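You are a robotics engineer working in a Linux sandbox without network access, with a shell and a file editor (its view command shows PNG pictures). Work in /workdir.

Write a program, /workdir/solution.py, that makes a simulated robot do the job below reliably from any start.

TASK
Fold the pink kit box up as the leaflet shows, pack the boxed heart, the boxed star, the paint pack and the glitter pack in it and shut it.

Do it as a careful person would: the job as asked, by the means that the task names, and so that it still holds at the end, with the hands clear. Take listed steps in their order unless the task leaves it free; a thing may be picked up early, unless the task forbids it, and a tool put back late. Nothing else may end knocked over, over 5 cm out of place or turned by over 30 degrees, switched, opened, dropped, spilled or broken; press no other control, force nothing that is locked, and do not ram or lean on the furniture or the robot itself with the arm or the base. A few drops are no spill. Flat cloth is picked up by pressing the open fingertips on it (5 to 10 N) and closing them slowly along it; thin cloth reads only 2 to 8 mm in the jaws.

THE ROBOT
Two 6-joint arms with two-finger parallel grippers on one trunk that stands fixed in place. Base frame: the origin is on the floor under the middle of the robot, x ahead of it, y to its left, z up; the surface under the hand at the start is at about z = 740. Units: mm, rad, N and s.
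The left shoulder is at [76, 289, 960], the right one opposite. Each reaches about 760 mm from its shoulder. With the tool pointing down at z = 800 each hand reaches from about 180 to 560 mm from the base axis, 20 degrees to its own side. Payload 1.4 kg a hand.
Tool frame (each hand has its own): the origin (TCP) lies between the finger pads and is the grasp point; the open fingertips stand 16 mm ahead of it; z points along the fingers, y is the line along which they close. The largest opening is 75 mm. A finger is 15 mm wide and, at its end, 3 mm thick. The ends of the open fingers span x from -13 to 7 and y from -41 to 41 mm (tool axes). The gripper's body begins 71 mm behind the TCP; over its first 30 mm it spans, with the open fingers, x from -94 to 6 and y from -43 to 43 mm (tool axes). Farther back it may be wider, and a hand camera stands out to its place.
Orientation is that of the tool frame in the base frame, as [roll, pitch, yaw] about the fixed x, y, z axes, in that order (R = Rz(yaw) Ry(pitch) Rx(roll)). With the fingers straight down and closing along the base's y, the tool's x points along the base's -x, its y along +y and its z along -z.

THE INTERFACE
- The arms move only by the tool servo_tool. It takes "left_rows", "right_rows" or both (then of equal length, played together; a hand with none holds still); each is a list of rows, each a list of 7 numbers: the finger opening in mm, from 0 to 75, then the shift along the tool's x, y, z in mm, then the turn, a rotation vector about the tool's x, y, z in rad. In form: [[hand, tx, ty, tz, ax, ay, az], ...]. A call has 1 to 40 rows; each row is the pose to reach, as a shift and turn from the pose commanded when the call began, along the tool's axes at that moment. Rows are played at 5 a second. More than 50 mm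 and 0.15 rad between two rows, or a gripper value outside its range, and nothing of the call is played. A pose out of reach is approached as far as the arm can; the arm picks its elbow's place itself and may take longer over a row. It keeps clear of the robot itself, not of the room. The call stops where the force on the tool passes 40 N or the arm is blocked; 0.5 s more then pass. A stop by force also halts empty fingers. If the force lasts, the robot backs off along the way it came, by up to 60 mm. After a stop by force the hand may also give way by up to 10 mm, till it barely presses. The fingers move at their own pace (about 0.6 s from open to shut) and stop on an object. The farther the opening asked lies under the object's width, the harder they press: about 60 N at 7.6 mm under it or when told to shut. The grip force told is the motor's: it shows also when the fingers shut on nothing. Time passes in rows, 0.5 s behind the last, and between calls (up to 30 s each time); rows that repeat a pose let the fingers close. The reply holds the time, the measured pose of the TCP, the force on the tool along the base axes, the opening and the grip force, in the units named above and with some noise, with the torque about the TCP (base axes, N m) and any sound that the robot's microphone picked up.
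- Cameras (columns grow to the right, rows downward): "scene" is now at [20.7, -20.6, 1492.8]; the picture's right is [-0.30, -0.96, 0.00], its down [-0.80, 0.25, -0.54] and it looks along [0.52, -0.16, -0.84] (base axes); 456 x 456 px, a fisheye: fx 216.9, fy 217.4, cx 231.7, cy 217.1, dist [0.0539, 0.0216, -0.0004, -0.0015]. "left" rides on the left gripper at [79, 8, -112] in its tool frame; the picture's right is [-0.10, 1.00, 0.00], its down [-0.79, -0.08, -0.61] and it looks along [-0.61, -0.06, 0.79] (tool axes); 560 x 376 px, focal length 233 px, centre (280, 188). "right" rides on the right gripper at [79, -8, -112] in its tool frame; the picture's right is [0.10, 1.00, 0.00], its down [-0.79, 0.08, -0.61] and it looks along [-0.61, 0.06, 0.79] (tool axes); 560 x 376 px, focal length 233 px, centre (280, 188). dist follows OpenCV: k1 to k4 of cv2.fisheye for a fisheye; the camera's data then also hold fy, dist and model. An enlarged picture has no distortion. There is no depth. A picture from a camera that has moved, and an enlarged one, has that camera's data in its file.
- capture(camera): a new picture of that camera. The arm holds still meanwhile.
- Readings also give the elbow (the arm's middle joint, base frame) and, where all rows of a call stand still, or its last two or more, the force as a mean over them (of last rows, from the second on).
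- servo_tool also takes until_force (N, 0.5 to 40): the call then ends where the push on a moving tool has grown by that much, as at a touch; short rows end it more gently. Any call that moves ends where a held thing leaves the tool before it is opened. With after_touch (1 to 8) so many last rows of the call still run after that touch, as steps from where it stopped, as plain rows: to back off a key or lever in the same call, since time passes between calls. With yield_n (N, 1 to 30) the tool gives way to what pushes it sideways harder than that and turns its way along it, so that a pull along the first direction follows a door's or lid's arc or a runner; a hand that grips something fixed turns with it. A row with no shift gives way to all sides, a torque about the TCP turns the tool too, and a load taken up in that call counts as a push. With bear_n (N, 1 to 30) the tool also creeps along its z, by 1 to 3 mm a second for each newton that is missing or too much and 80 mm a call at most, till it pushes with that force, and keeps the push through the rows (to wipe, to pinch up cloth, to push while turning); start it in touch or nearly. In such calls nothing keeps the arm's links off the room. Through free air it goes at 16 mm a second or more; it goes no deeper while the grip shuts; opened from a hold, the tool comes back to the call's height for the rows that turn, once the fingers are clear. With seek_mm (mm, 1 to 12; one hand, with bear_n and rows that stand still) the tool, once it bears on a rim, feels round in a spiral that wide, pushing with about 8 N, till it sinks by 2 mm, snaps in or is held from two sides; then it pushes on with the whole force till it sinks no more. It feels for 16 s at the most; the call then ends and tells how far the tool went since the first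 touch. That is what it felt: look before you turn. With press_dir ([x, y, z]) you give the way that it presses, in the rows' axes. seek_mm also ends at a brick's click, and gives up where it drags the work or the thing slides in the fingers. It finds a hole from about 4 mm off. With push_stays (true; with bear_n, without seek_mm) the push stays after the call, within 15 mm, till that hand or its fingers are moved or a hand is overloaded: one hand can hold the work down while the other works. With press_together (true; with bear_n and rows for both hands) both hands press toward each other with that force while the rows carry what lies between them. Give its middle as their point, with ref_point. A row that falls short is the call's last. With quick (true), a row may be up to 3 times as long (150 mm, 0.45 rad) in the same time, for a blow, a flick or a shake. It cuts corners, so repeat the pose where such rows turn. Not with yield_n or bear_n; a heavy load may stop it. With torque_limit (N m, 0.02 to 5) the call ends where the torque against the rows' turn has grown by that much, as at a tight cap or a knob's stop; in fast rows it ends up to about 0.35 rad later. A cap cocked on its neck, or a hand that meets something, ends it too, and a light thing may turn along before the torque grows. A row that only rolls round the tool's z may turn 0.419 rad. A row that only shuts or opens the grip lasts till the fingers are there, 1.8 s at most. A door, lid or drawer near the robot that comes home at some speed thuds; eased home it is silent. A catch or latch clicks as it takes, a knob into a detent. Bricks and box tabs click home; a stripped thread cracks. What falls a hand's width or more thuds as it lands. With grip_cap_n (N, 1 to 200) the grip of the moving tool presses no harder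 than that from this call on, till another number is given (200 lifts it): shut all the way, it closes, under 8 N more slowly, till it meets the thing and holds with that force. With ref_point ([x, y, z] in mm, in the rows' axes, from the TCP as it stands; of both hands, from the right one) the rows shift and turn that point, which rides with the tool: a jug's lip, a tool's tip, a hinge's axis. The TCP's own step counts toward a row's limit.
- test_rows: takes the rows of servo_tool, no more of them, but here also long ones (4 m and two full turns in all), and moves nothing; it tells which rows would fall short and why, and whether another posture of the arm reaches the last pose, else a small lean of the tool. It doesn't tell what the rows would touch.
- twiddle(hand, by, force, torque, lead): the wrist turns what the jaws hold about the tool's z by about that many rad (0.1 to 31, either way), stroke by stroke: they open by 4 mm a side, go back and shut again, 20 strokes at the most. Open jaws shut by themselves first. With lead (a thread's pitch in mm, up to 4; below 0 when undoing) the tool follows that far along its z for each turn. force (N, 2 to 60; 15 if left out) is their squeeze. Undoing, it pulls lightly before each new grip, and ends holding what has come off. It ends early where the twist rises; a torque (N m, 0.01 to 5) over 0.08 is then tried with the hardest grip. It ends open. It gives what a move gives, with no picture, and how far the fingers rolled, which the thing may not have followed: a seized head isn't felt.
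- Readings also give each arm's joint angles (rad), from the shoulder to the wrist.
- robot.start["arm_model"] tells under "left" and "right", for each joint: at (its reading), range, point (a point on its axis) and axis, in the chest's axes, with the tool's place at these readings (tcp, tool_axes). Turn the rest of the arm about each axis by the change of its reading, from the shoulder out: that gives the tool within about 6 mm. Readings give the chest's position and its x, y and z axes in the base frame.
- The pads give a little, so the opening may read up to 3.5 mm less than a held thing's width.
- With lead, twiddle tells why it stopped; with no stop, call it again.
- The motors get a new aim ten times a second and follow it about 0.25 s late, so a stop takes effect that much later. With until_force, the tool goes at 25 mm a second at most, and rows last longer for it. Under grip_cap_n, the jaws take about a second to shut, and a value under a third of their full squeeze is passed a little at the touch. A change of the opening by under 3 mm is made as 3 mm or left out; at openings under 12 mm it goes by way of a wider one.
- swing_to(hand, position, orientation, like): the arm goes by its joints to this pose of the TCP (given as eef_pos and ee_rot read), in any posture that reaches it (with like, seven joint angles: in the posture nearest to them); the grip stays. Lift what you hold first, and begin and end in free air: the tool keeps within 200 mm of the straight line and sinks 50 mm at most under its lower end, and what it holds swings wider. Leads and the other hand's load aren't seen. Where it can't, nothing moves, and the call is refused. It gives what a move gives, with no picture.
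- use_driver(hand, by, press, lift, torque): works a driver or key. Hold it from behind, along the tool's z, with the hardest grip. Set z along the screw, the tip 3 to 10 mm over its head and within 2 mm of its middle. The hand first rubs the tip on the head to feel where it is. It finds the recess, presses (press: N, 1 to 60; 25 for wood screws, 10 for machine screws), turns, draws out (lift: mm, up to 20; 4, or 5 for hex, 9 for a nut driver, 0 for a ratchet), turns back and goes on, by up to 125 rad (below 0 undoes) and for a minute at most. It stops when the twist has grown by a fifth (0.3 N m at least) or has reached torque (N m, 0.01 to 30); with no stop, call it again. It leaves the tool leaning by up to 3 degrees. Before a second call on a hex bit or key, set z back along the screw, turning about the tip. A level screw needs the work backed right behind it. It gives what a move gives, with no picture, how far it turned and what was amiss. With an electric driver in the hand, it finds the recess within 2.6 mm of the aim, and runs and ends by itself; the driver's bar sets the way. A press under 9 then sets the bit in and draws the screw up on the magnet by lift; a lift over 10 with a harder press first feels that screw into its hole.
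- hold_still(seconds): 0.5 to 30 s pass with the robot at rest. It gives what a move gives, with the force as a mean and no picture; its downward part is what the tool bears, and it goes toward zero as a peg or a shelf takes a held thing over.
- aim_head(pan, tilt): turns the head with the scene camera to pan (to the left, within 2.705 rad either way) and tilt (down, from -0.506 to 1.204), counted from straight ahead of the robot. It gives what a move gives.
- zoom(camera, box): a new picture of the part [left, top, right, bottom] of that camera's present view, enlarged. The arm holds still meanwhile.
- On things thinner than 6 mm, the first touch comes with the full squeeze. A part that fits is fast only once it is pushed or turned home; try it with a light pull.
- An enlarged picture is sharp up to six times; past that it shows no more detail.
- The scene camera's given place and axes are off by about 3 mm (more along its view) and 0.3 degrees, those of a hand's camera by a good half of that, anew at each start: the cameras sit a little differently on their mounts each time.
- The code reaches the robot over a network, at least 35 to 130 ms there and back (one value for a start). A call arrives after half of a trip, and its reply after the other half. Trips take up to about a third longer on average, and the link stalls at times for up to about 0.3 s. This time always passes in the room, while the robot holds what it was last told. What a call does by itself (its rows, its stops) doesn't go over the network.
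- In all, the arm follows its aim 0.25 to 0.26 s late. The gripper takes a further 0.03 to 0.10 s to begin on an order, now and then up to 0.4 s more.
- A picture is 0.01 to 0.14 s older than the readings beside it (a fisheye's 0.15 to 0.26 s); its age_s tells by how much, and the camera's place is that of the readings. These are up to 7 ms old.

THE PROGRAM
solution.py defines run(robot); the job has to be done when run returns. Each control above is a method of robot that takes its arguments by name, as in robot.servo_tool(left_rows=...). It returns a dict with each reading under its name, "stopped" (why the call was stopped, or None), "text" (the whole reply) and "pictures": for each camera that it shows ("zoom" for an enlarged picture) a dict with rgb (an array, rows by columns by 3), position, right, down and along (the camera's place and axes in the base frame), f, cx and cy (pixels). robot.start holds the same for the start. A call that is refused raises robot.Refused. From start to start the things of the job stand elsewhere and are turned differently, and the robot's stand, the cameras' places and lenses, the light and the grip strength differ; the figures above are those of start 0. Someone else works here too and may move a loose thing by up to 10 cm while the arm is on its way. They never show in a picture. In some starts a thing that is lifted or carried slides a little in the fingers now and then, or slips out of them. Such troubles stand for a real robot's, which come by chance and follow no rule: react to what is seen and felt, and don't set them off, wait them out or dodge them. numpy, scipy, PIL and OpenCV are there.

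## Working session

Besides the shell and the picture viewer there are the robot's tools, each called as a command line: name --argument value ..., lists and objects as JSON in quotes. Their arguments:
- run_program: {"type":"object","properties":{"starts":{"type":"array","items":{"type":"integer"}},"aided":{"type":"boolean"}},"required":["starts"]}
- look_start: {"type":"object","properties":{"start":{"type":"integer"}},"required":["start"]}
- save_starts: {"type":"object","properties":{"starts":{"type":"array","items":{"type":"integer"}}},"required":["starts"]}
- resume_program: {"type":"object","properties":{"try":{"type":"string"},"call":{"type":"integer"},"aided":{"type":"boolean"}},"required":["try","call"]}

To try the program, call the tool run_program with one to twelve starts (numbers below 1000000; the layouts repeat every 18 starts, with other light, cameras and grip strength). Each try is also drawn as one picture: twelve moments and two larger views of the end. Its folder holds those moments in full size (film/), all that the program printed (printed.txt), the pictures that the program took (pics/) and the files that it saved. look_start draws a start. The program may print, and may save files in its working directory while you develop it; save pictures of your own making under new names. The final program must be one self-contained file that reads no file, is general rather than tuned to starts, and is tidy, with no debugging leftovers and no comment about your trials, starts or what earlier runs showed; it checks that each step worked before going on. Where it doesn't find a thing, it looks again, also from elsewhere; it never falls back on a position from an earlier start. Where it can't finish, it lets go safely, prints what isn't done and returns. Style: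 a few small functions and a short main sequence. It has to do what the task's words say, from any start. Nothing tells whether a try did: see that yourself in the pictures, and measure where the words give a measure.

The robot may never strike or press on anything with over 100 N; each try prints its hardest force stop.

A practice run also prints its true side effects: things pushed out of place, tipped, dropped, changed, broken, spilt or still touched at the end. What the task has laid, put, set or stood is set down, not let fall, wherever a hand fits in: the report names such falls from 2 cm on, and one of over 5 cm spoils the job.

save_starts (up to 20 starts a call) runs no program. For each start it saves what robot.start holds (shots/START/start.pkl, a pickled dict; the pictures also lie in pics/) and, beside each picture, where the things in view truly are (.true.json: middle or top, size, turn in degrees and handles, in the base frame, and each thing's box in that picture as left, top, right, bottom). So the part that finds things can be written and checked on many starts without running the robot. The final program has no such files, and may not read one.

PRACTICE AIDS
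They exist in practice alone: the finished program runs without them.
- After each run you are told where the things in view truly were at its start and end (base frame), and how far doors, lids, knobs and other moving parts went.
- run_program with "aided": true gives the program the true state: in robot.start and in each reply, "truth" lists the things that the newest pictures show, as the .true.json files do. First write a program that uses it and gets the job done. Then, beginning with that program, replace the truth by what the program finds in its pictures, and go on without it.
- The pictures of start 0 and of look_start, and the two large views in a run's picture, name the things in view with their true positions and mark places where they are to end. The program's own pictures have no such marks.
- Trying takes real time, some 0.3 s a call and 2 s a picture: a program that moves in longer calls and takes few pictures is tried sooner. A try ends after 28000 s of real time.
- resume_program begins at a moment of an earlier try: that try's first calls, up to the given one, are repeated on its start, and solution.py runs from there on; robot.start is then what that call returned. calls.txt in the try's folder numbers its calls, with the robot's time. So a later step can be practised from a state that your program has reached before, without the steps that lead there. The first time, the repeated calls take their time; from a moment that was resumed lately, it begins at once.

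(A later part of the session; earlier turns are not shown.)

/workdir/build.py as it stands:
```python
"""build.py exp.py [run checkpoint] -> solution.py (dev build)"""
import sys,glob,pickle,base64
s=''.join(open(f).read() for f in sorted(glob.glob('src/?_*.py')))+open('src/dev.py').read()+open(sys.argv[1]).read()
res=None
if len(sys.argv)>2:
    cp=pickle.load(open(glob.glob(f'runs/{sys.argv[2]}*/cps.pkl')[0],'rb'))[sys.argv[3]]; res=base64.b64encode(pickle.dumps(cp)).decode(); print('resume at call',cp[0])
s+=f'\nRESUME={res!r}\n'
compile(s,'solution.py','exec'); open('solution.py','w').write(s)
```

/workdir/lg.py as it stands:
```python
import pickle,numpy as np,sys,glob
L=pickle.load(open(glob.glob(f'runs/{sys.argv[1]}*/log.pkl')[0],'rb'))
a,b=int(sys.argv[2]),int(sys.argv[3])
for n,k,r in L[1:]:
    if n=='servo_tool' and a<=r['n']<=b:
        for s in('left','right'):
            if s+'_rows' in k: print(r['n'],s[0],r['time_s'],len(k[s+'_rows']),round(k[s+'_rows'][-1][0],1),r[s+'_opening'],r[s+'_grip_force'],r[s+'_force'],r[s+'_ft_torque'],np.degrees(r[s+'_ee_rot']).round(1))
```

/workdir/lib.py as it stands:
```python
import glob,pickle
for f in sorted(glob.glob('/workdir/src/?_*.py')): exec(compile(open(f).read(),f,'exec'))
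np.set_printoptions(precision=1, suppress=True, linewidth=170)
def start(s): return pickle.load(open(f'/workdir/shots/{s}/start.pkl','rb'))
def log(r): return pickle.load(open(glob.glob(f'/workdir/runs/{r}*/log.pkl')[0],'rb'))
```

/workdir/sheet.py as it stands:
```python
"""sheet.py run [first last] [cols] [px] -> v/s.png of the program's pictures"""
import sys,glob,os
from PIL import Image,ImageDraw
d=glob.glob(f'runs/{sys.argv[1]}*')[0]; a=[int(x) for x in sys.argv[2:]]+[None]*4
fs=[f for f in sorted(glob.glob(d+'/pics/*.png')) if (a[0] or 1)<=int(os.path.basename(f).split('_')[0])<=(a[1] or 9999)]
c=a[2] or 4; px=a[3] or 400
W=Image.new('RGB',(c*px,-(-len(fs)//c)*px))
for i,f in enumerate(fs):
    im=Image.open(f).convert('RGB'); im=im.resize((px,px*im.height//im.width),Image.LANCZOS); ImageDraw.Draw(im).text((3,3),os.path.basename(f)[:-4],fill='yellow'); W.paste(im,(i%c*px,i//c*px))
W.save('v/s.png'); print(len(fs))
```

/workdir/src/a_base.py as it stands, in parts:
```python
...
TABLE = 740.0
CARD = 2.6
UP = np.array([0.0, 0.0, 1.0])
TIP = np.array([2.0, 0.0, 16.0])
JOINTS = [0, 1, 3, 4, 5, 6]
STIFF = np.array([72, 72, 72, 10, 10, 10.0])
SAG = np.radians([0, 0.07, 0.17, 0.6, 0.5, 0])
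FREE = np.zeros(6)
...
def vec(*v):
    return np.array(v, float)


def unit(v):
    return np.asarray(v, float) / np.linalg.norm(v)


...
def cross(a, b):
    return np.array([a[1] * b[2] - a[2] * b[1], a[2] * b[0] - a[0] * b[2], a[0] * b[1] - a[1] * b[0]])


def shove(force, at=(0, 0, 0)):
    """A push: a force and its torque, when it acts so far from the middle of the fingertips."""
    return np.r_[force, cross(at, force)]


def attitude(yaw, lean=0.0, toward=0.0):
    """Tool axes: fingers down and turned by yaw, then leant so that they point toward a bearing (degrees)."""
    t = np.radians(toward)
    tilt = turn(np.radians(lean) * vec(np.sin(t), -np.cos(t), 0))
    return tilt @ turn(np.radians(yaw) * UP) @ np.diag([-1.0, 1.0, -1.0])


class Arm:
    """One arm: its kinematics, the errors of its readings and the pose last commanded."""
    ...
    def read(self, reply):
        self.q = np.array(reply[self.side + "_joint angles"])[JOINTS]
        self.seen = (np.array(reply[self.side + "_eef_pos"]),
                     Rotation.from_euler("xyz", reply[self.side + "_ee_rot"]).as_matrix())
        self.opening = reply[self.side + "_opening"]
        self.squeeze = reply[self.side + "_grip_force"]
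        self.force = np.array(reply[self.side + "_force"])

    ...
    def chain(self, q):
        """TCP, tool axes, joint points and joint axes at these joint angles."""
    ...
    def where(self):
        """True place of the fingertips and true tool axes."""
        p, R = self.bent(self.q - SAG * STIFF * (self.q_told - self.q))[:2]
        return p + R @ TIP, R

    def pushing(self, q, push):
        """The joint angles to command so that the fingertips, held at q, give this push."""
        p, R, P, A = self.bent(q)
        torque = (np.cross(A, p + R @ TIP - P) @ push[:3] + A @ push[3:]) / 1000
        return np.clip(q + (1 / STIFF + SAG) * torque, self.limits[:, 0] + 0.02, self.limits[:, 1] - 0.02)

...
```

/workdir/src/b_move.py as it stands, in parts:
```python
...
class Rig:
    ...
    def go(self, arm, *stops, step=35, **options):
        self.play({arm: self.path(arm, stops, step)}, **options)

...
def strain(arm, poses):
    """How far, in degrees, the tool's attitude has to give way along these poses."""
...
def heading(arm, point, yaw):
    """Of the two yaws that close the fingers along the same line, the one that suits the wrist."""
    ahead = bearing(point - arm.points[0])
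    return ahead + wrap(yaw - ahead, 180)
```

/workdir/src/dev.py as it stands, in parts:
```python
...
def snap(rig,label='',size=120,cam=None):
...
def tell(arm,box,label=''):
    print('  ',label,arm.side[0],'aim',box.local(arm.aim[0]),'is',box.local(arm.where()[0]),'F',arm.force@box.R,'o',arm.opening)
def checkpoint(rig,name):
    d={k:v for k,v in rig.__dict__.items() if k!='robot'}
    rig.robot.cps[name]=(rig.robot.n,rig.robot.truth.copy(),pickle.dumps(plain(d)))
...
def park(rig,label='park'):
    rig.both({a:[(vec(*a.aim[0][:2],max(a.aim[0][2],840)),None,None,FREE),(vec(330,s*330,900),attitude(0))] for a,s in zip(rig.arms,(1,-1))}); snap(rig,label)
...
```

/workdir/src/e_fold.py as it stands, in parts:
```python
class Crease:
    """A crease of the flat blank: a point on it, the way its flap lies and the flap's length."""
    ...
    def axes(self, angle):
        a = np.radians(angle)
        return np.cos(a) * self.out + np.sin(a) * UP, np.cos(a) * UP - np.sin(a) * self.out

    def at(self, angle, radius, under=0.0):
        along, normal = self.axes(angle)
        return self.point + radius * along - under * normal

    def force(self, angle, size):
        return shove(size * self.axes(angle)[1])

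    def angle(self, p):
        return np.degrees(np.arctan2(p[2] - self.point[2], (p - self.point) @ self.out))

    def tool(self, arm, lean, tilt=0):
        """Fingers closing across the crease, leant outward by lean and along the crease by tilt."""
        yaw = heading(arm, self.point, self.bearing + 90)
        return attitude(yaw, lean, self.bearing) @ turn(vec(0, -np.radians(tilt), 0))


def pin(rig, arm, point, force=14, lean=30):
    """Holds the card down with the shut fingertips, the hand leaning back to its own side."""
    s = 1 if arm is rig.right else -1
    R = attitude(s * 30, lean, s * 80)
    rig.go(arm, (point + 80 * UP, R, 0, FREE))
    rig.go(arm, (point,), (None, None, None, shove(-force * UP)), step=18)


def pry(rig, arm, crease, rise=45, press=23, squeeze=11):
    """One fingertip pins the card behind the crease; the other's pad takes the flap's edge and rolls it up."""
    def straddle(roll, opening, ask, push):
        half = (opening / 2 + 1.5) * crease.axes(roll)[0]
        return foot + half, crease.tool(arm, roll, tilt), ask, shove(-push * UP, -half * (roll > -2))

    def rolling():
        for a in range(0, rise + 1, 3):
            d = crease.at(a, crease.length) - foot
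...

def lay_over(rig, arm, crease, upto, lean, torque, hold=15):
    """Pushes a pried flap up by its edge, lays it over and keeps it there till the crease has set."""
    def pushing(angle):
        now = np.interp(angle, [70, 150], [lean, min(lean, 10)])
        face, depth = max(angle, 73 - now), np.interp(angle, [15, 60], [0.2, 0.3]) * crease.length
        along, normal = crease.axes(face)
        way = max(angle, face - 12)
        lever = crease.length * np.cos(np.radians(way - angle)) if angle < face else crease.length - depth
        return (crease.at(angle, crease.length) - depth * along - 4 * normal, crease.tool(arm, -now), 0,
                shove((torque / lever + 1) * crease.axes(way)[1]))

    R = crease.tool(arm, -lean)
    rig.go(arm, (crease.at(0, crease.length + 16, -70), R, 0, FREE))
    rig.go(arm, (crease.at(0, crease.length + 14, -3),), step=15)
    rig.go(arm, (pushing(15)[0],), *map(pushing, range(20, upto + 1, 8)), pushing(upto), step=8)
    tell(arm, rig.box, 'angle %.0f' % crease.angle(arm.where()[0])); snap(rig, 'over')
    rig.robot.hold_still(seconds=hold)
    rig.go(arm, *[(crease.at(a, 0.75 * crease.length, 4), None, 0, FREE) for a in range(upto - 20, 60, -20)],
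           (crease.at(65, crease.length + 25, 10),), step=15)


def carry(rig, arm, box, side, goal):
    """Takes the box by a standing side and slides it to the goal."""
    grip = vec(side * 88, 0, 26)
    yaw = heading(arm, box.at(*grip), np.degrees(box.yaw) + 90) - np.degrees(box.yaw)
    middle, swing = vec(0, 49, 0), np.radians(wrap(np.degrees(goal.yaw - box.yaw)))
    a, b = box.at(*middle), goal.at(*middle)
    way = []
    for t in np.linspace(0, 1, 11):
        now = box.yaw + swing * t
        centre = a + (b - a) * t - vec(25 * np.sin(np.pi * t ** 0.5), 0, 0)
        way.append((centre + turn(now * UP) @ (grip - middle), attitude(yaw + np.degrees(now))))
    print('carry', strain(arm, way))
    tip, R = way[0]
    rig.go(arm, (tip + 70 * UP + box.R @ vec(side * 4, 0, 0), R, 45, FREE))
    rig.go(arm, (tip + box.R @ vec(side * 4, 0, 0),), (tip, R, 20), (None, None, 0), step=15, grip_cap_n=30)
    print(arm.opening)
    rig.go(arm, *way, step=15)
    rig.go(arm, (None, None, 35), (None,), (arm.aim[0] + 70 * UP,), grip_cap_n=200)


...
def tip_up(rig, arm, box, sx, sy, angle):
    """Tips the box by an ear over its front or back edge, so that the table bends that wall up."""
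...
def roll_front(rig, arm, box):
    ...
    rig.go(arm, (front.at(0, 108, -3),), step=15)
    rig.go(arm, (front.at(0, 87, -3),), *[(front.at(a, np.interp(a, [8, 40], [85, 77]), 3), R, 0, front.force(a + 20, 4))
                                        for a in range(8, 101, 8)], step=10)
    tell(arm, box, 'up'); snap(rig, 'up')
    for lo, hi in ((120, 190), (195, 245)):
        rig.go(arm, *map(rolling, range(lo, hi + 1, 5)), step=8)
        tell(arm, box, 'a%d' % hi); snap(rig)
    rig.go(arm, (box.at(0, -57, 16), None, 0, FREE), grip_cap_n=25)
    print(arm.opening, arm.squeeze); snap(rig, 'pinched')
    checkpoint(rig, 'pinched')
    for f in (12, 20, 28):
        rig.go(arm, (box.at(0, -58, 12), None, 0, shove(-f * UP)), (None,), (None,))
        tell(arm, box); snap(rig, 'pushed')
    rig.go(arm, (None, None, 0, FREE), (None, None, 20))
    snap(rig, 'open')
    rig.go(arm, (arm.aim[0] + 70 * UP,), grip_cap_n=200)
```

resume_program --try "023_start8" --call 127 --aided true

```text
start 8: the program ran to its end; ended at 428 s after 25 calls; force stops 0; side effects: glitter pack was let fall 2 cm into its place; picture: runs/026_start8/film.png
truly, at the start (base frame, mm): pink kit box middle [373.0, 9.0, 741.0], turned -87.0 degrees; boxed heart middle [361.0, 209.0, 748.0], turned 75.0 degrees; pink kit box inside top [375.0, 9.0, 743.0], turned -87.0 degrees; boxed star middle [572.0, 210.0, 748.0], turned -112.0 degrees; paint pack middle [297.0, -260.0, 748.0], turned 64.0 degrees; glitter pack middle [399.0, -236.0, 748.0], turned -81.0 degrees; pink kit box right front ear middle [292.0, -105.0, 741.0], turned to -0.0 degrees (shut 90.0, open 0.0); pink kit box right side middle [379.0, -100.0, 741.0], turned to 0.0 degrees (shut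 90.0, open 0.0); pink kit box front wall middle [289.0, 4.0, 741.0], turned to -0.0 degrees (shut 90.0, open 0.0); pink kit box wall top middle [263.0, 3.0, 741.0], turned to -0.0 degrees (shut 90.0, open 0.0); pink kit box inner wall middle [238.0, 2.0, 741.0], turned to 0.0 degrees (shut 90.0, open 0.0); pink kit box right back ear middle [463.0, -96.0, 741.0], turned to 0.0 degrees (shut 90.0, open 0.0); pink kit box back wall middle [458.0, 13.0, 741.0], turned to -0.0 degrees (shut 90.0, open 0.0); pink kit box right lid wing middle [544.0, -81.0, 741.0], turned to 0.0 degrees (shut 90.0, open 0.0); pink kit box left front ear middle [281.0, 113.0, 741.0], turned to -0.0 degrees (shut 90.0, open 0.0); pink kit box left side middle [368.0, 118.0, 741.0], turned to 0.0 degrees (shut 90.0, open 0.0)
truly, at the end (base frame, mm): pink kit box middle [369.0, -14.0, 741.0], turned -180.0 degrees; boxed heart middle [344.0, 317.0, 748.0], turned 180.0 degrees; pink kit box inside top [369.0, -16.0, 743.0], turned -180.0 degrees; boxed star middle [574.0, 276.0, 748.0], turned -110.0 degrees; paint pack middle [341.0, -395.0, 748.0], turned 0.0 degrees; glitter pack middle [440.0, -395.0, 748.0], turned -180.0 degrees; pink kit box lid flap middle [371.0, -252.0, 742.0], turned to 0.0 degrees (shut 90.0, open 0.0); pink kit box lid middle [371.0, -177.0, 742.0], turned to -0.1 degrees (shut 90.0, open 0.0); pink kit box right lid wing middle [272.0, -181.0, 742.0], turned to 0.2 degrees (shut 90.0, open 0.0); pink kit box left lid wing middle [469.0, -179.0, 742.0], turned to 0.2 degrees (shut 90.0, open 0.0); pink kit box back wall middle [370.0, -98.0, 742.0], turned to 0.1 degrees (shut 90.0, open 0.0); pink kit box right back ear middle [308.0, -75.0, 764.0], turned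 to 85.4 degrees (shut 90.0, open 0.0); pink kit box wall top middle [369.0, 44.0, 787.0], turned to 79.7 degrees (shut 90.0, open 0.0); pink kit box left back ear middle [432.0, -74.0, 764.0], turned to 85.4 degrees (shut 90.0, open 0.0); pink kit box front wall middle [369.0, 48.0, 764.0], turned to 89.4 degrees (shut 90.0, open 0.0); pink kit box right front ear middle [311.0, 44.0, 765.0], turned to 89.6 degrees (shut 90.0, open 0.0)
truly, parts that move: pink kit box right front ear turns from 90 (shut) to 0 (open) degrees: -0 at the start, -0 to 91.5 on the way, 89.6 at the end; pink kit box right side turns from 90 (shut) to 0 (open) degrees: 0 at the start, 0 to 89.8 on the way, 88.8 at the end; pink kit box front wall turns from 90 (shut) to 0 (open) degrees: -0 at the start, -0 to 90.7 on the way, 89.4 at the end; pink kit box wall top turns from 90 (shut) to 0 (open) degrees: -0 at the start, -0 to 91 on the way, 79.7 at the end; pink kit box inner wall turns from 90 (shut) to 0 (open) degrees: 0 at the start, 0 to 109.6 on the way, 99.2 at the end; pink kit box right back ear turns from 90 (shut) to 0 (open) degrees: 0 at the start, 0 to 85.6 on the way, 85.4 at the end; pink kit box back wall turns from 90 (shut) to 0 (open) degrees: -0 at the start, -0.3 to 0.2 on the way, 0.1 at the end; pink kit box right lid wing turns from 90 (shut) to 0 (open) degrees: 0 at the start, 0 to 0.2 on the way, 0.2 at the end
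   up l aim [  0.  -56.4  78.2] is [  2.7 -54.7  76.8] F [-2.9 -2.8 -0.2] o 0.0
133 up: box [381  -1 741] 179 t0 | LS=82 RS=82 LF=92 RF=92 LB=86 RB=86 FW=91 WT=8 IW=6
   a190 l aim [  0.  -46.6  38. ] is [  0.  -49.1  37. ] F [ 2.2 -0.3  7.6] o 35.4
135 : box [381  -1 741] 179 t0 | LS=90 RS=90 LF=89 RF=89 LB=86 RB=86 FW=81 WT=91 IW=18
  [136] stopped in row 11 (left hand): the held thing left the tool; the commanded pose is now the measured one
  [137] stopped in row 6 (left hand): the held thing left the tool; the commanded pose is now the measured one
   a245 l aim [  0.  -51.4  14.2] is [ -0.3 -52.6  13. ] F [ 0.3 -1.5  3.5] o 19.4
139 : box [381  -1 741] 179 t0 | LS=88 RS=88 LF=90 RF=90 LB=86 RB=86 FW=89 WT=81 IW=84
12.8 18.2
141 pinched: box [381  -1 741] 179 t0 | LS=88 RS=88 LF=91 RF=91 LB=86 RB=86 FW=90 WT=69 IW=106
    l aim [ -0. -58.  12.] is [ -2.2 -57.   14.2] F [ 1.5 -0.6 13.3] o 8.8
143 pushed: box [381  -1 741] 179 t0 | LS=88 RS=88 LF=90 RF=90 LB=86 RB=86 FW=90 WT=70 IW=110
    l aim [ -0. -58.  12.] is [ -2.4 -56.5  14.4] F [ 0.5  0.3 20.8] o 8.8
145 pushed: box [381  -1 741] 179 t0 | LS=88 RS=88 LF=90 RF=90 LB=86 RB=86 FW=90 WT=76 IW=105
  [146] heard: click, click
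    l aim [ -0. -58.  12.] is [ -2.  -57.5  11.5] F [ 0.5  0.  29.4] o 9.2
147 pushed: box [381  -1 741] 179 t0 | LS=89 RS=89 LF=90 RF=90 LB=86 RB=86 FW=90 WT=80 IW=100
149 open: box [381  -1 741] 179 t0 | LS=89 RS=89 LF=90 RF=90 LB=86 RB=86 FW=89 WT=80 IW=99
152 park: box [369 -14 741] -180 t0 | LS~89 RS~89 LF~90 RF=90 LB=85 RB=85 FW=89 WT=80 IW~99
cps {'pinched': 141, 'front': 152}
```

```bash
cd /workdir
python3 - <<'E'
s=open('src/e_fold.py').read()
a=s.index('def lay_over('); b=s.index('def carry(')
s=s[:a]+'''def unpin(rig, arm):
    """Lifts a pressing hand off without dragging the card."""
    tip = vec(*arm.where()[0][:2], arm.aim[0][2])
    rig.go(arm, (tip,), (None, None, None, FREE), (tip + 70 * UP,))


def lay_over(rig, arm, holder, spot, crease, upto, lean, torque, hold=15):
    """Pushes a raised flap up by its edge, lays it over and keeps it there till the crease has set."""
    def pushing(angle):
        now = np.interp(angle, [70, 150], [lean, min(lean, 10)])
        face, depth = max(angle, 107 - now), 0.3 * crease.length
        along, normal = crease.axes(face)
        way = max(angle, face - 20)
        lever = crease.length * np.cos(np.radians(way - angle)) if angle < face else crease.length - depth
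        tip = crease.at(angle, crease.length) - depth * along - 3 * normal
        tip[2] = max(tip[2], TABLE + 4)
        return tip, crease.tool(arm, -now), 0, shove((torque / lever + 1) * crease.axes(way)[1])

    R = crease.tool(arm, -lean)
    rig.go(arm, (crease.at(0, crease.length + 30, -70), R, 0, FREE))
    rig.go(arm, (crease.at(0, crease.length + 20, -3),), (pushing(20)[0],), step=12)
    pin(rig, holder, spot, 20, 35)
    tell(arm, rig.box); snap(rig, 'pinned')
    rig.go(arm, *map(pushing, range(24, upto, 8)), pushing(upto), step=8)
    tell(arm, rig.box, 'angle %.0f' % crease.angle(arm.where()[0])); snap(rig, 'over')
    rig.robot.hold_still(seconds=hold)
    rig.go(arm, *[(crease.at(a, 0.75 * crease.length, 4), None, 0, FREE) for a in range(upto - 20, 70, -20)],
           (crease.at(75, crease.length + 40, 10),), step=15)
    unpin(rig, holder)


'''+s[b:]
s=s.replace('''    rig.go(arm, (point + 80 * UP, R, 0, FREE))
    rig.go(arm, (point,), (None, None, None, shove(-force * UP)), step=18)''','''    rig.go(arm, (point + 80 * UP, R, 0, FREE))
    rig.go(arm, (point + 12 * UP,), (point + 4 * UP,), (point,), (None, None, None, shove(-force * UP)), step=18)''')
open('src/e_fold.py','w').write(s)
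E
cat > e3.py <<'E'
def experiment(rig):
    L,R=rig.arms
    b=rig.box
    rig.go(L,(b.at(0,-58,90),attitude(90),0,FREE))
    rig.go(L,(b.at(0,-58,55),),(b.at(0,-58,50),),(None,None,None,shove(-25*UP)),step=12); tell(L,b); snap(rig,'top')
    rig.robot.hold_still(seconds=10); unpin(rig,L); park(rig)
    for sx in(1,-1):
        pry(rig,R,Crease(rig.box,sx*83,177,90-90*sx,35.5),rise=60); park(rig,'pried')
        lay_over(rig,R,L,rig.box.at(-sx*20,135,CARD),Crease(rig.box,sx*83,177,90-90*sx,35.5),180,0,125); park(rig)
        checkpoint(rig,'wing%d'%sx)
    tip_up(rig,R,rig.box,1,1,40); park(rig,'tipped'); checkpoint(rig,'btip')
    lay_over(rig,R,L,rig.box.at(0,150,CARD),Crease(rig.box,0,221,90,36.5),180,35,200); park(rig)
    checkpoint(rig,'flap')
E
python3 build.py e3.py 026 front
```

```text
resume at call 152
```

resume_program --try "026_start8" --call 152 --aided true

```text
start 8: the program ran to its end; ended at 476 s after 16 calls; force stops 0; side effects: glitter pack was let fall 2 cm into its place; picture: runs/027_start8/film.png
truly, at the start (base frame, mm): pink kit box middle [373.0, 9.0, 741.0], turned -87.0 degrees; boxed heart middle [361.0, 209.0, 748.0], turned 75.0 degrees; pink kit box inside top [375.0, 9.0, 743.0], turned -87.0 degrees; boxed star middle [572.0, 210.0, 748.0], turned -112.0 degrees; paint pack middle [297.0, -260.0, 748.0], turned 64.0 degrees; glitter pack middle [399.0, -236.0, 748.0], turned -81.0 degrees; pink kit box right front ear middle [292.0, -105.0, 741.0], turned to -0.0 degrees (shut 90.0, open 0.0); pink kit box right side middle [379.0, -100.0, 741.0], turned to 0.0 degrees (shut 90.0, open 0.0); pink kit box front wall middle [289.0, 4.0, 741.0], turned to -0.0 degrees (shut 90.0, open 0.0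); pink kit box wall top middle [263.0, 3.0, 741.0], turned to -0.0 degrees (shut 90.0, open 0.0); pink kit box inner wall middle [238.0, 2.0, 741.0], turned to 0.0 degrees (shut 90.0, open 0.0); pink kit box right back ear middle [463.0, -96.0, 741.0], turned to 0.0 degrees (shut 90.0, open 0.0); pink kit box back wall middle [458.0, 13.0, 741.0], turned to -0.0 degrees (shut 90.0, open 0.0); pink kit box right lid wing middle [544.0, -81.0, 741.0], turned to 0.0 degrees (shut 90.0, open 0.0); pink kit box left front ear middle [281.0, 113.0, 741.0], turned to -0.0 degrees (shut 90.0, open 0.0); pink kit box left side middle [368.0, 118.0, 741.0], turned to 0.0 degrees (shut 90.0, open 0.0)
truly, at the end (base frame, mm): pink kit box middle [368.0, -14.0, 742.0], turned -180.0 degrees; boxed heart middle [344.0, 317.0, 748.0], turned 180.0 degrees; pink kit box inside top [368.0, -16.0, 743.0], turned -180.0 degrees; boxed star middle [574.0, 276.0, 748.0], turned -110.0 degrees; pink kit box right lid wing middle [271.0, -181.0, 742.0], turned to 0.4 degrees (shut 90.0, open 0.0); pink kit box right back ear middle [307.0, -75.0, 764.0], turned to 85.4 degrees (shut 90.0, open 0.0); pink kit box lid middle [369.0, -178.0, 742.0], turned to 0.0 degrees (shut 90.0, open 0.0); pink kit box lid flap middle [370.0, -252.0, 742.0], turned to 0.3 degrees (shut 90.0, open 0.0); pink kit box back wall middle [369.0, -99.0, 742.0], turned to -0.1 degrees (shut 90.0, open 0.0); pink kit box right side middle [281.0, -15.0, 764.0], turned to 89.0 degrees (shut 90.0, open 0.0); pink kit box left back ear middle [430.0, -74.0, 764.0], turned to 85.4 degrees (shut 90.0, open 0.0); pink kit box left lid wing middle [468.0, -180.0, 742.0], turned to 0.2 degrees (shut 90.0, open 0.0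); pink kit box right front ear middle [310.0, 44.0, 765.0], turned to 89.6 degrees (shut 90.0, open 0.0); pink kit box wall top middle [368.0, 44.0, 787.0], turned to 85.9 degrees (shut 90.0, open 0.0); pink kit box inner wall middle [368.0, 40.0, 765.0], turned to 93.1 degrees (shut 90.0, open 0.0); pink kit box front wall middle [368.0, 47.0, 764.0], turned to 89.3 degrees (shut 90.0, open 0.0)
truly, parts that move: pink kit box right front ear turns from 90 (shut) to 0 (open) degrees: -0 at the start, -0 to 91.5 on the way, 89.6 at the end; pink kit box right side turns from 90 (shut) to 0 (open) degrees: 0 at the start, 0 to 89.8 on the way, 89 at the end; pink kit box front wall turns from 90 (shut) to 0 (open) degrees: -0 at the start, -0 to 90.7 on the way, 89.3 at the end; pink kit box wall top turns from 90 (shut) to 0 (open) degrees: -0 at the start, -0 to 91 on the way, 85.9 at the end; pink kit box inner wall turns from 90 (shut) to 0 (open) degrees: 0 at the start, 0 to 109.6 on the way, 93.1 at the end; pink kit box right back ear turns from 90 (shut) to 0 (open) degrees: 0 at the start, 0 to 85.6 on the way, 85.4 at the end; pink kit box back wall turns from 90 (shut) to 0 (open) degrees: -0 at the start, -0.3 to 0.2 on the way, -0.1 at the end; pink kit box right lid wing turns from 90 (shut) to 0 (open) degrees: 0 at the start, 0 to 0.4 on the way, 0.4 at the end
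    l aim [ -0. -58.  50.] is [ -0.2 -57.4  48.5] F [-1.   1.8 27.4] o 0.0
155 top: box [369 -14 742] -180 t0 | LS=89 RS=89 LF=90 RF=90 LB=85 RB=85 FW=90 WT=85 IW=94
159 park: box [369 -14 742] -180 t0 | LS~89 RS~89 LF~90 RF=90 LB=85 RB=85 FW=89 WT=86 IW~93
pry tilt 0 span 58.0 58.7 51.3 end 49.6 39.4 0.0 23.8 False
166 pried: box [368 -14 742] -180 t0 | LS~89 RS~89 LF~90 RF=90 LB=85 RB=85 FW=89 WT=86 IW~93
  [167] right hand out of reach, approached as far as the arm can: row 13 (row 13: the arm would meet the robot's body; short by 5.0 mm and 0.035 rad)
Traceback (most recent call last):
  File "solution.py", line 659, in run
  File "solution.py", line 678, in experiment
  File "solution.py", line 477, in lay_over
  File "solution.py", line 216, in go
  File "solution.py", line 213, in play
<run_path>.Failed: a move was stopped: out of reach

168 error: box [368 -14 742] -180 t0 | LS~89 RS=89 LF~90 RF=90 LB=85 RB=85 FW~89 WT=86 IW~93
cps {}
```

```bash
cd /workdir && python3 - <<'E'
s=open('src/e_fold.py').read()
a=s.index('def pry('); b=s.index('def unpin(')
s=s[:a]+'''def pry(rig, arm, crease, rise=55, press=24, squeeze=12):
    """One fingertip pins the card behind the crease; the other's pad takes the flap's edge and rolls it up."""
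    def straddle(foot, roll, opening, ask, push):
        half = (opening / 2 + 1.5) * crease.axes(roll)[0]
        return foot + half, crease.tool(arm, roll, tilt), ask, shove(-push * UP, -half)

    def rolling(span):
        foot = crease.at(0, crease.length - span - 1.5, -CARD / 2)
        for a in range(0, rise + 1, 3):
            d = crease.at(a, crease.length) - foot
            opening = np.linalg.norm(d) - 1.5
            yield straddle(foot, np.degrees(np.arcsin(unit(d)[2])), opening, opening - 10, press)

    for tilt in (0, 10, 20, 30):
        if strain(arm, list(rolling(62))[::5]) < 1:
            break
    tip, R = straddle(crease.at(0, crease.length - 70, -CARD / 2), -2.5, 74.5, 0, 0)[:2]
    rig.go(arm, (tip + 70 * UP, R, 74.5, FREE), (tip + 12 * UP,), grip_cap_n=squeeze)
    rig.go(arm, (tip + 4 * UP,), (tip + UP,), (tip, R, None, shove(-4 * UP)), (tip, R, None, shove(-press * UP)), step=3)
    for ask in (56, 51, 46):
        rig.go(arm, (None, None, ask))
        print('  bite', arm.opening, arm.squeeze)
        if arm.opening > ask + 3:
            break
    way = list(rolling(arm.opening))
    rig.go(arm, *way)
    held = arm.squeeze > 4 and arm.opening > way[-1][2] - 4
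    print('pry tilt', tilt, 'end', round(way[-1][2] + 10, 1), arm.opening, arm.squeeze, arm.force[2], held)
    rig.go(arm, (None, None, 75), (None, None, None, FREE), (arm.aim[0] + 50 * UP,), grip_cap_n=200)
    return held


'''+s[b:]
s=s.replace("crease.at(0, crease.length + 30, -70)","crease.at(0, crease.length + 12, -70)").replace("crease.at(0, crease.length + 20, -3)","crease.at(0, crease.length + 12, -3)")
a=s.index("    print(arm.opening, arm.squeeze); snap(rig, 'pinched')")
s=s[:a]+'''    for force in (24, 30, 33):
        rig.go(arm, (box.at(0, -58, 12), None, 0, shove(-force * UP)), (None,), (None,))
        if "click" in rig.heard:
            break
    tell(arm, box); snap(rig, 'pushed')
    rig.go(arm, (None, None, 0, FREE), (None, None, 24), (box.at(0, -58, 75),), (None, None, 0), grip_cap_n=200)
    rig.go(arm, (box.at(0, -58, 55), attitude(heading(arm, box.origin, np.degrees(box.yaw) + 90))), (box.at(0, -58, 50),),
           (None, None, None, shove(-25 * UP)), step=12)
    rig.robot.hold_still(seconds=10)
    unpin(rig, arm)
'''
open('src/e_fold.py','w').write(s)
E
sed -i 's/rise=60/rise=57/' e3.py
python3 build.py e3.py 026 front
```

```text
resume at call 152
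```

resume_program --try "026_start8" --call 152 --aided true

```text
start 8: the program ran to its end; ended at 496 s after 21 calls; force stops 2, the hardest at 40 N; side effects: order box lid is still touched; glitter pack was let fall 2 cm into its place; picture: runs/028_start8/film.png
truly, at the start (base frame, mm): pink kit box middle [373.0, 9.0, 741.0], turned -87.0 degrees; boxed heart middle [361.0, 209.0, 748.0], turned 75.0 degrees; pink kit box inside top [375.0, 9.0, 743.0], turned -87.0 degrees; boxed star middle [572.0, 210.0, 748.0], turned -112.0 degrees; paint pack middle [297.0, -260.0, 748.0], turned 64.0 degrees; glitter pack middle [399.0, -236.0, 748.0], turned -81.0 degrees; pink kit box right front ear middle [292.0, -105.0, 741.0], turned to -0.0 degrees (shut 90.0, open 0.0); pink kit box right side middle [379.0, -100.0, 741.0], turned to 0.0 degrees (shut 90.0, open 0.0); pink kit box front wall middle [289.0, 4.0, 741.0], turned to -0.0 degrees (shut 90.0, open 0.0); pink kit box wall top middle [263.0, 3.0, 741.0], turned to -0.0 degrees (shut 90.0, open 0.0); pink kit box inner wall middle [238.0, 2.0, 741.0], turned to 0.0 degrees (shut 90.0, open 0.0); pink kit box right back ear middle [463.0, -96.0, 741.0], turned to 0.0 degrees (shut 90.0, open 0.0); pink kit box back wall middle [458.0, 13.0, 741.0], turned to -0.0 degrees (shut 90.0, open 0.0); pink kit box right lid wing middle [544.0, -81.0, 741.0], turned to 0.0 degrees (shut 90.0, open 0.0); pink kit box left front ear middle [281.0, 113.0, 741.0], turned to -0.0 degrees (shut 90.0, open 0.0); pink kit box left side middle [368.0, 118.0, 741.0], turned to 0.0 degrees (shut 90.0, open 0.0)
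truly, at the end (base frame, mm): pink kit box middle [368.0, -10.0, 742.0], turned -177.0 degrees; boxed heart middle [344.0, 317.0, 748.0], turned 180.0 degrees; pink kit box inside top [368.0, -12.0, 743.0], turned -177.0 degrees; boxed star middle [574.0, 276.0, 748.0], turned -110.0 degrees; paint pack middle [341.0, -395.0, 748.0], turned 0.0 degrees; pink kit box right lid wing middle [279.0, -180.0, 749.0], turned to 26.6 degrees (shut 90.0, open 0.0); pink kit box lid middle [375.0, -173.0, 741.0], turned to 0.1 degrees (shut 90.0, open 0.0); pink kit box back wall middle [372.0, -94.0, 742.0], turned to -0.1 degrees (shut 90.0, open 0.0); pink kit box left back ear middle [432.0, -68.0, 764.0], turned to 85.3 degrees (shut 90.0, open 0.0); pink kit box left lid wing middle [474.0, -171.0, 742.0], turned to 0.3 degrees (shut 90.0, open 0.0); pink kit box right back ear middle [309.0, -73.0, 764.0], turned to 85.3 degrees (shut 90.0, open 0.0); pink kit box lid flap middle [379.0, -248.0, 742.0], turned to 0.5 degrees (shut 90.0, open 0.0); pink kit box left side middle [455.0, -6.0, 764.0], turned to 88.9 degrees (shut 90.0, open 0.0); pink kit box right side middle [281.0, -14.0, 764.0], turned to 88.9 degrees (shut 90.0, open 0.0); pink kit box inner wall middle [366.0, 45.0, 765.0], turned to 93.1 degrees (shut 90.0, open 0.0); pink kit box wall top middle [365.0, 48.0, 787.0], turned to 85.9 degrees (shut 90.0, open 0.0)
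truly, parts that move: pink kit box right front ear turns from 90 (shut) to 0 (open) degrees: -0 at the start, -0 to -0 on the way, -0 at the end; pink kit box right side turns from 90 (shut) to 0 (open) degrees: 0 at the start, 0 to 89 on the way, 88.9 at the end; pink kit box front wall turns from 90 (shut) to 0 (open) degrees: -0 at the start, -0 to 89.5 on the way, 89.3 at the end; pink kit box wall top turns from 90 (shut) to 0 (open) degrees: -0 at the start, -0 to 85.9 on the way, 85.9 at the end; pink kit box inner wall turns from 90 (shut) to 0 (open) degrees: 0 at the start, 0 to 99.2 on the way, 93.1 at the end; pink kit box right back ear turns from 90 (shut) to 0 (open) degrees: 0 at the start, 0 to 85.4 on the way, 85.3 at the end; pink kit box back wall turns from 90 (shut) to 0 (open) degrees: -0 at the start, -0.3 to 0.1 on the way, -0.1 at the end; pink kit box right lid wing turns from 90 (shut) to 0 (open) degrees: 0 at the start, 0 to 58.6 on the way, 26.6 at the end
    l aim [ -0. -58.  50.] is [ -0.2 -57.4  48.5] F [-1.   1.8 27.4] o 0.0
155 top: box [369 -14 742] -180 t0 | LS=89 RS=89 LF~90 RF~90 LB=85 RB=85 FW=90 WT=85 IW=94
159 park: box [369 -14 742] -180 t0 | LS~89 RS~89 LF~90 RF~90 LB=85 RB=85 FW=89 WT=86 IW=93
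  [162] stopped in row 3 (right hand): the force on the tool passed its limit at 40 N (the readings are from after the stop); the commanded pose is now the measured one
  bite 60.0 8.7
pry tilt 0 end 52.0 50.0 5.7 28.3 True
  [165] stopped in row 2 (right hand): the force on the tool passed its limit at 40 N (the readings are from after the stop); the commanded pose is now the measured one
168 pried: box [368 -10 742] -177 t0 | LS~89 RS~89 LF~90 RF~90 LB=85 RB=85 FW=89 WT=86 IW=93 RW=27
  [172] stopped in row 11 (left hand): the arm was blocked (hand on something outside); the commanded pose is now the measured one
Traceback (most recent call last):
  File "solution.py", line 662, in run
  File "solution.py", line 681, in experiment
  File "solution.py", line 480, in lay_over
  File "solution.py", line 424, in pin
  File "solution.py", line 216, in go
  File "solution.py", line 213, in play
<run_path>.Failed: a move was stopped: stopped in row 11 (left hand): the arm was blocked (hand on something outside); the commanded pose is now the m

173 error: box [368 -10 742] -177 t0 | LS=89 RS=89 LF~90 RF~90 LB=85 RB=85 FW~89 WT~86 IW=93 RW=27
cps {}
```

```bash
cd /workdir && python3 lg.py 028 160 173; python3 sheet.py 028 200 300 2 600
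```

```text
160 r 455.7 15 74.5 74.3 0.0 [0.9, -1.0, 0.4] [-0.04, 0.01, -0.03] [-177.9   -2.5  -83.9]
161 r 458.5 10 74.5 74.1 0.0 [-1.2, 1.8, 27.8] [0.17, -0.15, 0.05] [-178.4   -2.1  -83.9]
162 r 463.0 3 56.0 60.9 0.0 [-0.3, 0.6, 3.1] [0.06, -0.12, 0.02] [-177.5   -2.6  -83.7]
163 l 469.7 7 0.0 0.0 43.8 [0.7, -1.1, -0.8] [0.01, 0.01, 0.02] [-177.7    1.8 -177. ]
163 r 469.7 7 56.0 60.0 8.7 [-1.1, 0.2, 30.0] [0.08, -0.41, 0.01] [-178.1   -1.8  -84. ]
164 r 474.6 20 42.0 50.0 5.7 [0.3, -1.0, 28.3] [0.07, -0.31, 0.01] [147.7   1.5 -83.4]
165 r 475.6 11 75.0 39.1 0.1 [1.4, 0.3, 0.6] [-0.01, 0.04, 0.01] [145.1   0.7 -83.9]
166 l 479.7 16 0.0 0.0 43.3 [0.7, 0.2, 0.1] [-0.01, 0.01, 0.01] [-177.7    1.8 -177.1]
166 r 479.7 16 75.0 74.6 0.1 [2.3, -0.3, -1.6] [0.02, -0.05, 0.01] [149.7   4.3 -84.6]
167 l 483.4 15 0.0 0.0 44.1 [1.7, -0.6, 0.4] [-0.05, 0.02, -0.03] [-177.7    1.9 -177.1]
167 r 483.4 15 75.0 74.6 0.1 [3.3, -0.6, 0.3] [0.07, 0.02, 0.02] [ 178.5    2.6 -173.4]
169 r 486.9 13 0.0 0.0 43.2 [-0.3, -1.4, 0.4] [0.0, 0.04, -0.06] [-177.6    1.7  -81.4]
170 r 489.1 7 0.0 0.0 43.7 [-4.8, 0.9, 9.9] [-0.07, 0.04, -0.05] [-178.6    1.1  -81.2]
171 l 492.6 14 0.0 0.0 43.9 [-1.9, 2.9, 0.4] [0.02, -0.01, 0.0] [-147.8   22.5  158.4]
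172 l 496.0 11 0.0 0.0 44.4 [1.1, 1.0, 1.7] [0.02, 0.01, -0.05] [-146.7   22.1  158.6]
3
```

View /workdir/v/s.png

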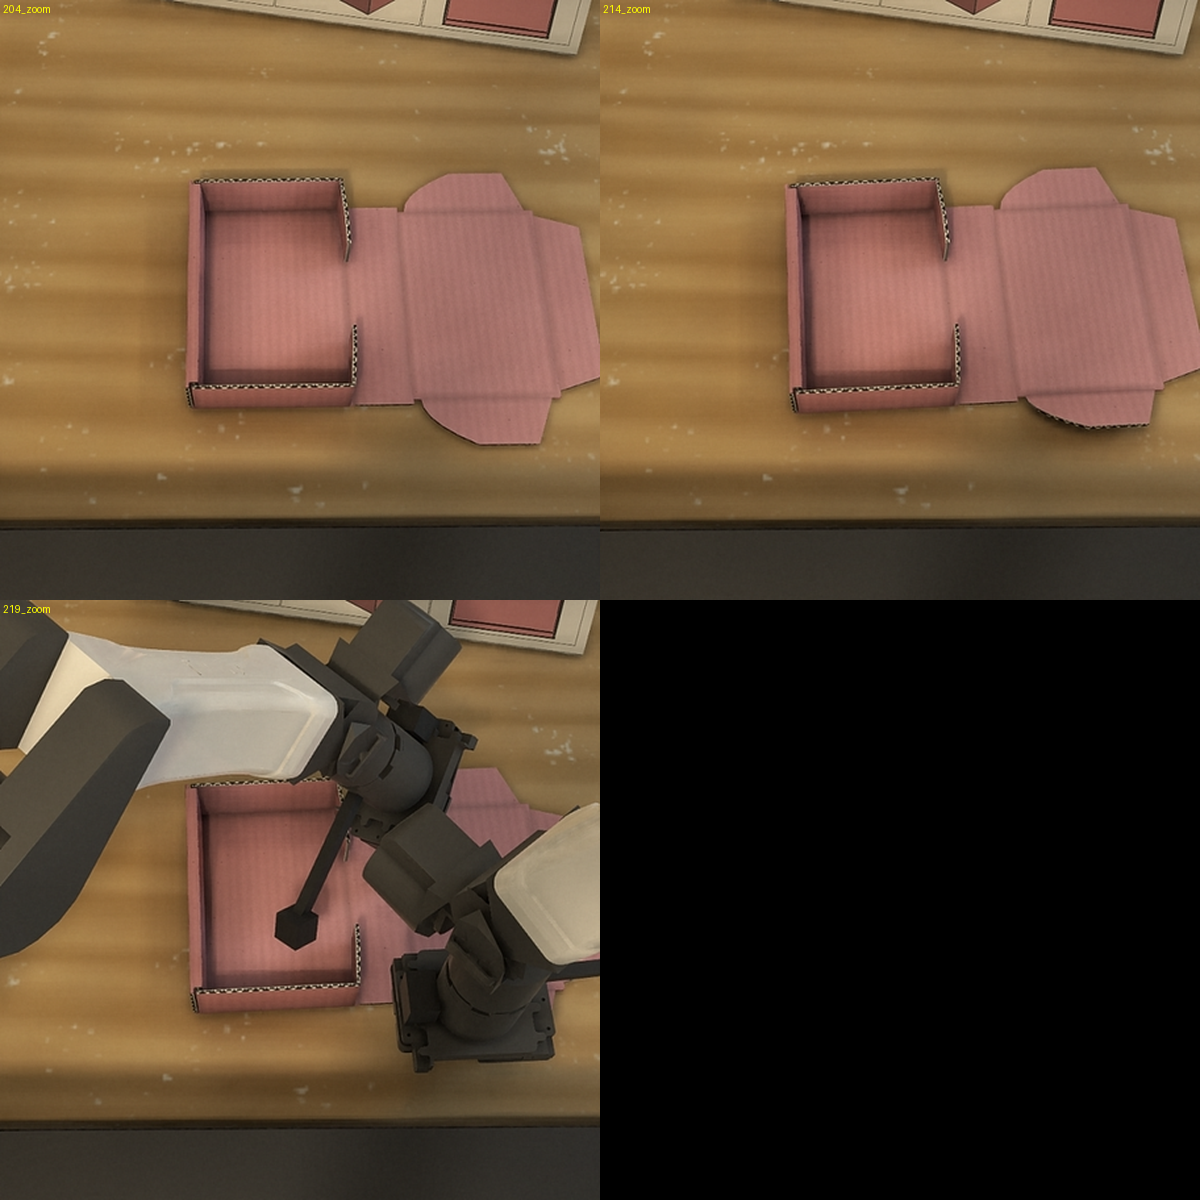

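```bash
cd /workdir && cat > /tmp/a.py <<'E'
exec(open('lib.py').read())
import re
for run in ('021','022','026','028'):
    L=log(run); st=start(8)
    arms={s:Arm(st,s) for s in('left','right')}
    for n,k,r in L[1:]:
        if n!='servo_tool': continue
        for s,a in arms.items():
            q=np.array(r[s+'_joint angles'])[JOINTS]; t=r['told'][s]
            d=a.chain(t)[0]-a.chain(q)[0]
            if np.linalg.norm(d)>33 and s+'_rows' in k: print(run,r['n'],s,d,round(np.linalg.norm(d)),np.degrees(t-q),r[s+'_force'],(r['stopped'] or '')[:60])
E
python3 /tmp/a.py
```

```text
021 51 right [-22.8 -23.  -55.5] 64 [ 0.2  7.1  3.2 -4.9  3.4 -0.1] [0.9, 0.1, 27.0] 
021 52 right [ -0.9  14.8 -79.8] 81 [  0.2   7.6   2.  -13.2  -3.    2.7] [1.5, 1.0, 25.3] 
021 57 left [-46.8  52.4 -59.2] 92 [ 0.1  6.7  3.7  3.5  6.3 -1.7] [-0.5, -0.2, 22.4] 
021 68 left [-20.9  21.  -48.1] 56 [ 0.1  6.3  3.1 -4.8  3.6  0.1] [0.2, 2.1, 28.1] 
021 69 left [  5.8 -19.4 -69.8] 73 [  0.3   6.6   2.  -13.9  -2.7   3.1] [-0.8, 1.7, 25.0] 
021 74 right [-46.4 -57.8 -62. ] 97 [ 0.1  7.2  3.7  3.8  6.4 -1.6] [0.7, 0.7, 23.6] 
021 90 right [-29.7 -23.2 -35.9] 52 [ 0.2  4.5  1.9  1.   5.3 -1.3] [1.1, -0.1, 18.7] 
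021 93 left [ -5.4 -67.5  -4.5] 68 [ 16.5  15.2 -26.2  10.8   0.3 -88.6] [1.6, -0.3, 0.8] stopped in row 5 (right hand): the force on the tool passed 
022 90 right [-30.  -23.2 -36. ] 52 [ 0.2  4.4  2.2  0.6  5.4 -1.3] [0.4, -1.1, 17.0] 
022 106 left [-28.8  21.2 -34.3] 50 [ 0.2  4.   2.3  0.5  5.4 -1.2] [1.0, 1.9, 16.9] 
022 126 left [-20.6  19.  -49.6] 57 [-0.1  6.5  3.1 -5.2  3.  -0.3] [0.7, -0.6, 26.3] 
022 127 left [  9.1 -29.2 -80.1] 86 [  0.1   7.    2.1 -16.7  -5.4   3.7] [-0.1, 0.2, 3.0] stopped in row 16 (left hand): the held thing left the tool;
026 129 right [-56.  -61.7 -65.7] 106 [ 0.2  7.1  3.5  6.2  8.9 -2. ] [1.1, -0.2, 24.6] 
026 137 right [-59.4 -71.3 -73.4] 118 [ 0.3  7.4  3.9  7.8 11.4 -3.2] [1.4, 0.6, 0.6] stopped in row 6 (left hand): the held thing left the tool; 
026 138 right [-53.2 -63.2 -64.3] 105 [ 0.2  6.8  3.3  6.8  9.7 -2.9] [-0.9, 0.4, 25.5] 
026 142 left [ -9.9  12.3 -32.8] 36 [-0.1  3.5  2.3 -3.1  1.4 -0.1] [-1.5, 0.6, 13.3] 
026 144 left [-17.2  21.4 -52.9] 60 [-0.1  6.1  3.1 -4.5  2.6 -0.1] [-0.5, -0.3, 20.8] 
026 146 left [-25.   29.7 -69.2] 79 [-0.   8.3  3.9 -5.8  3.8 -0.1] [-0.5, 0.0, 29.4] 
028 154 left [-45.2  55.4 -61.6] 94 [-0.3  7.3  4.2  3.   7.5 -0.1] [1.0, -1.8, 27.4] 
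028 161 right [-25.4   3.1 -26.4] 37 [-0.7  4.4  2.3 -4.  -7.2 -0.7] [-1.2, 1.8, 27.8] 
028 162 right [-30.3   3.3 -29.2] 42 [-0.6  4.7  2.7 -4.1 -8.1 -0.4] [-0.3, 0.6, 3.1] stopped in row 3 (right hand): the force on the tool passed 
028 163 right [-27.6   3.2 -25.9] 38 [-0.3  4.4  2.1 -3.4 -7.1 -0.3] [-1.1, 0.2, 30.0] 
028 164 right [ 38.6  28.  -59.4] 76 [ -0.1   4.8   0.8 -18.2  -2.8  -3.2] [0.3, -1.0, 28.3] 
028 165 right [11.1 10.3 48.1] 50 [ 0.1 -7.3 -2.5  6.3 -1.3  0. ] [1.4, 0.3, 0.6] stopped in row 2 (right hand): the force on the tool passed 
028 172 left [ -65.   100.2 -118. ] 168 [ 0.1  9.5  5.1 11.1  8.8 -2.7] [1.1, 1.0, 1.7] stopped in row 11 (left hand): the arm was blocked (hand on 
```

```bash
cd /workdir
python3 - <<'E'
s=open('src/a_base.py').read()
s=s.replace('''        torque = (np.cross(A, p + R @ TIP - P) @ push[:3] + A @ push[3:]) / 1000
        return np.clip(q + (1 / STIFF + SAG) * torque, self''','''        levers = np.cross(A, p + R @ TIP - P)
        ahead = (1 / STIFF + SAG) * (levers @ push[:3] + A @ push[3:]) / 1000
        ahead /= max(1, np.linalg.norm(ahead @ levers) / 120)
        return np.clip(q + ahead, self''')
open('src/a_base.py','w').write(s)
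s=open('src/e_fold.py').read()
s=s.replace("pin(rig, holder, spot, 20, 35)","pin(rig, holder, spot, 16, 30)")
s=s.replace("(tip, R, None, shove(-press * UP)), step=3)","(tip, R, None, shove(-17 * UP)), step=3)")
s=s.replace("    rig.go(arm, (None, None, 75), (None, None, None, FREE), (arm.aim[0] + 50 * UP,), grip_cap_n=200)","    rig.go(arm, (None, None, None, shove(-8 * UP)), (None, None, 75), (None, None, None, FREE), (arm.aim[0] + 50 * UP,),\n           grip_cap_n=200)")
open('src/e_fold.py','w').write(s)
E
cat > e3.py <<'E'
def experiment(rig):
    L,R=rig.arms
    for sx in(1,-1):
        pry(rig,R,Crease(rig.box,sx*83,177,90-90*sx,35.5),rise=57); park(rig,'pried')
        lay_over(rig,R,L,rig.box.at(-sx*30,135,CARD),Crease(rig.box,sx*83,177,90-90*sx,35.5),180,0,125); park(rig)
        checkpoint(rig,'wing%d'%sx)
    tip_up(rig,R,rig.box,1,1,40); park(rig,'tipped'); checkpoint(rig,'btip')
    lay_over(rig,R,L,rig.box.at(0,155,CARD),Crease(rig.box,0,221,90,36.5),180,35,200); park(rig)
    checkpoint(rig,'flap')
E
python3 - <<'E'
import pickle
# checkpoint after the wall-top press of run 028: same rig as 026 'front' with both hands parked
c=pickle.load(open('runs/026_start8/cps.pkl','rb')); print(c.keys())
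E
python3 build.py e3.py 026 front
```

```text
dict_keys(['pinched', 'front'])
resume at call 152
```

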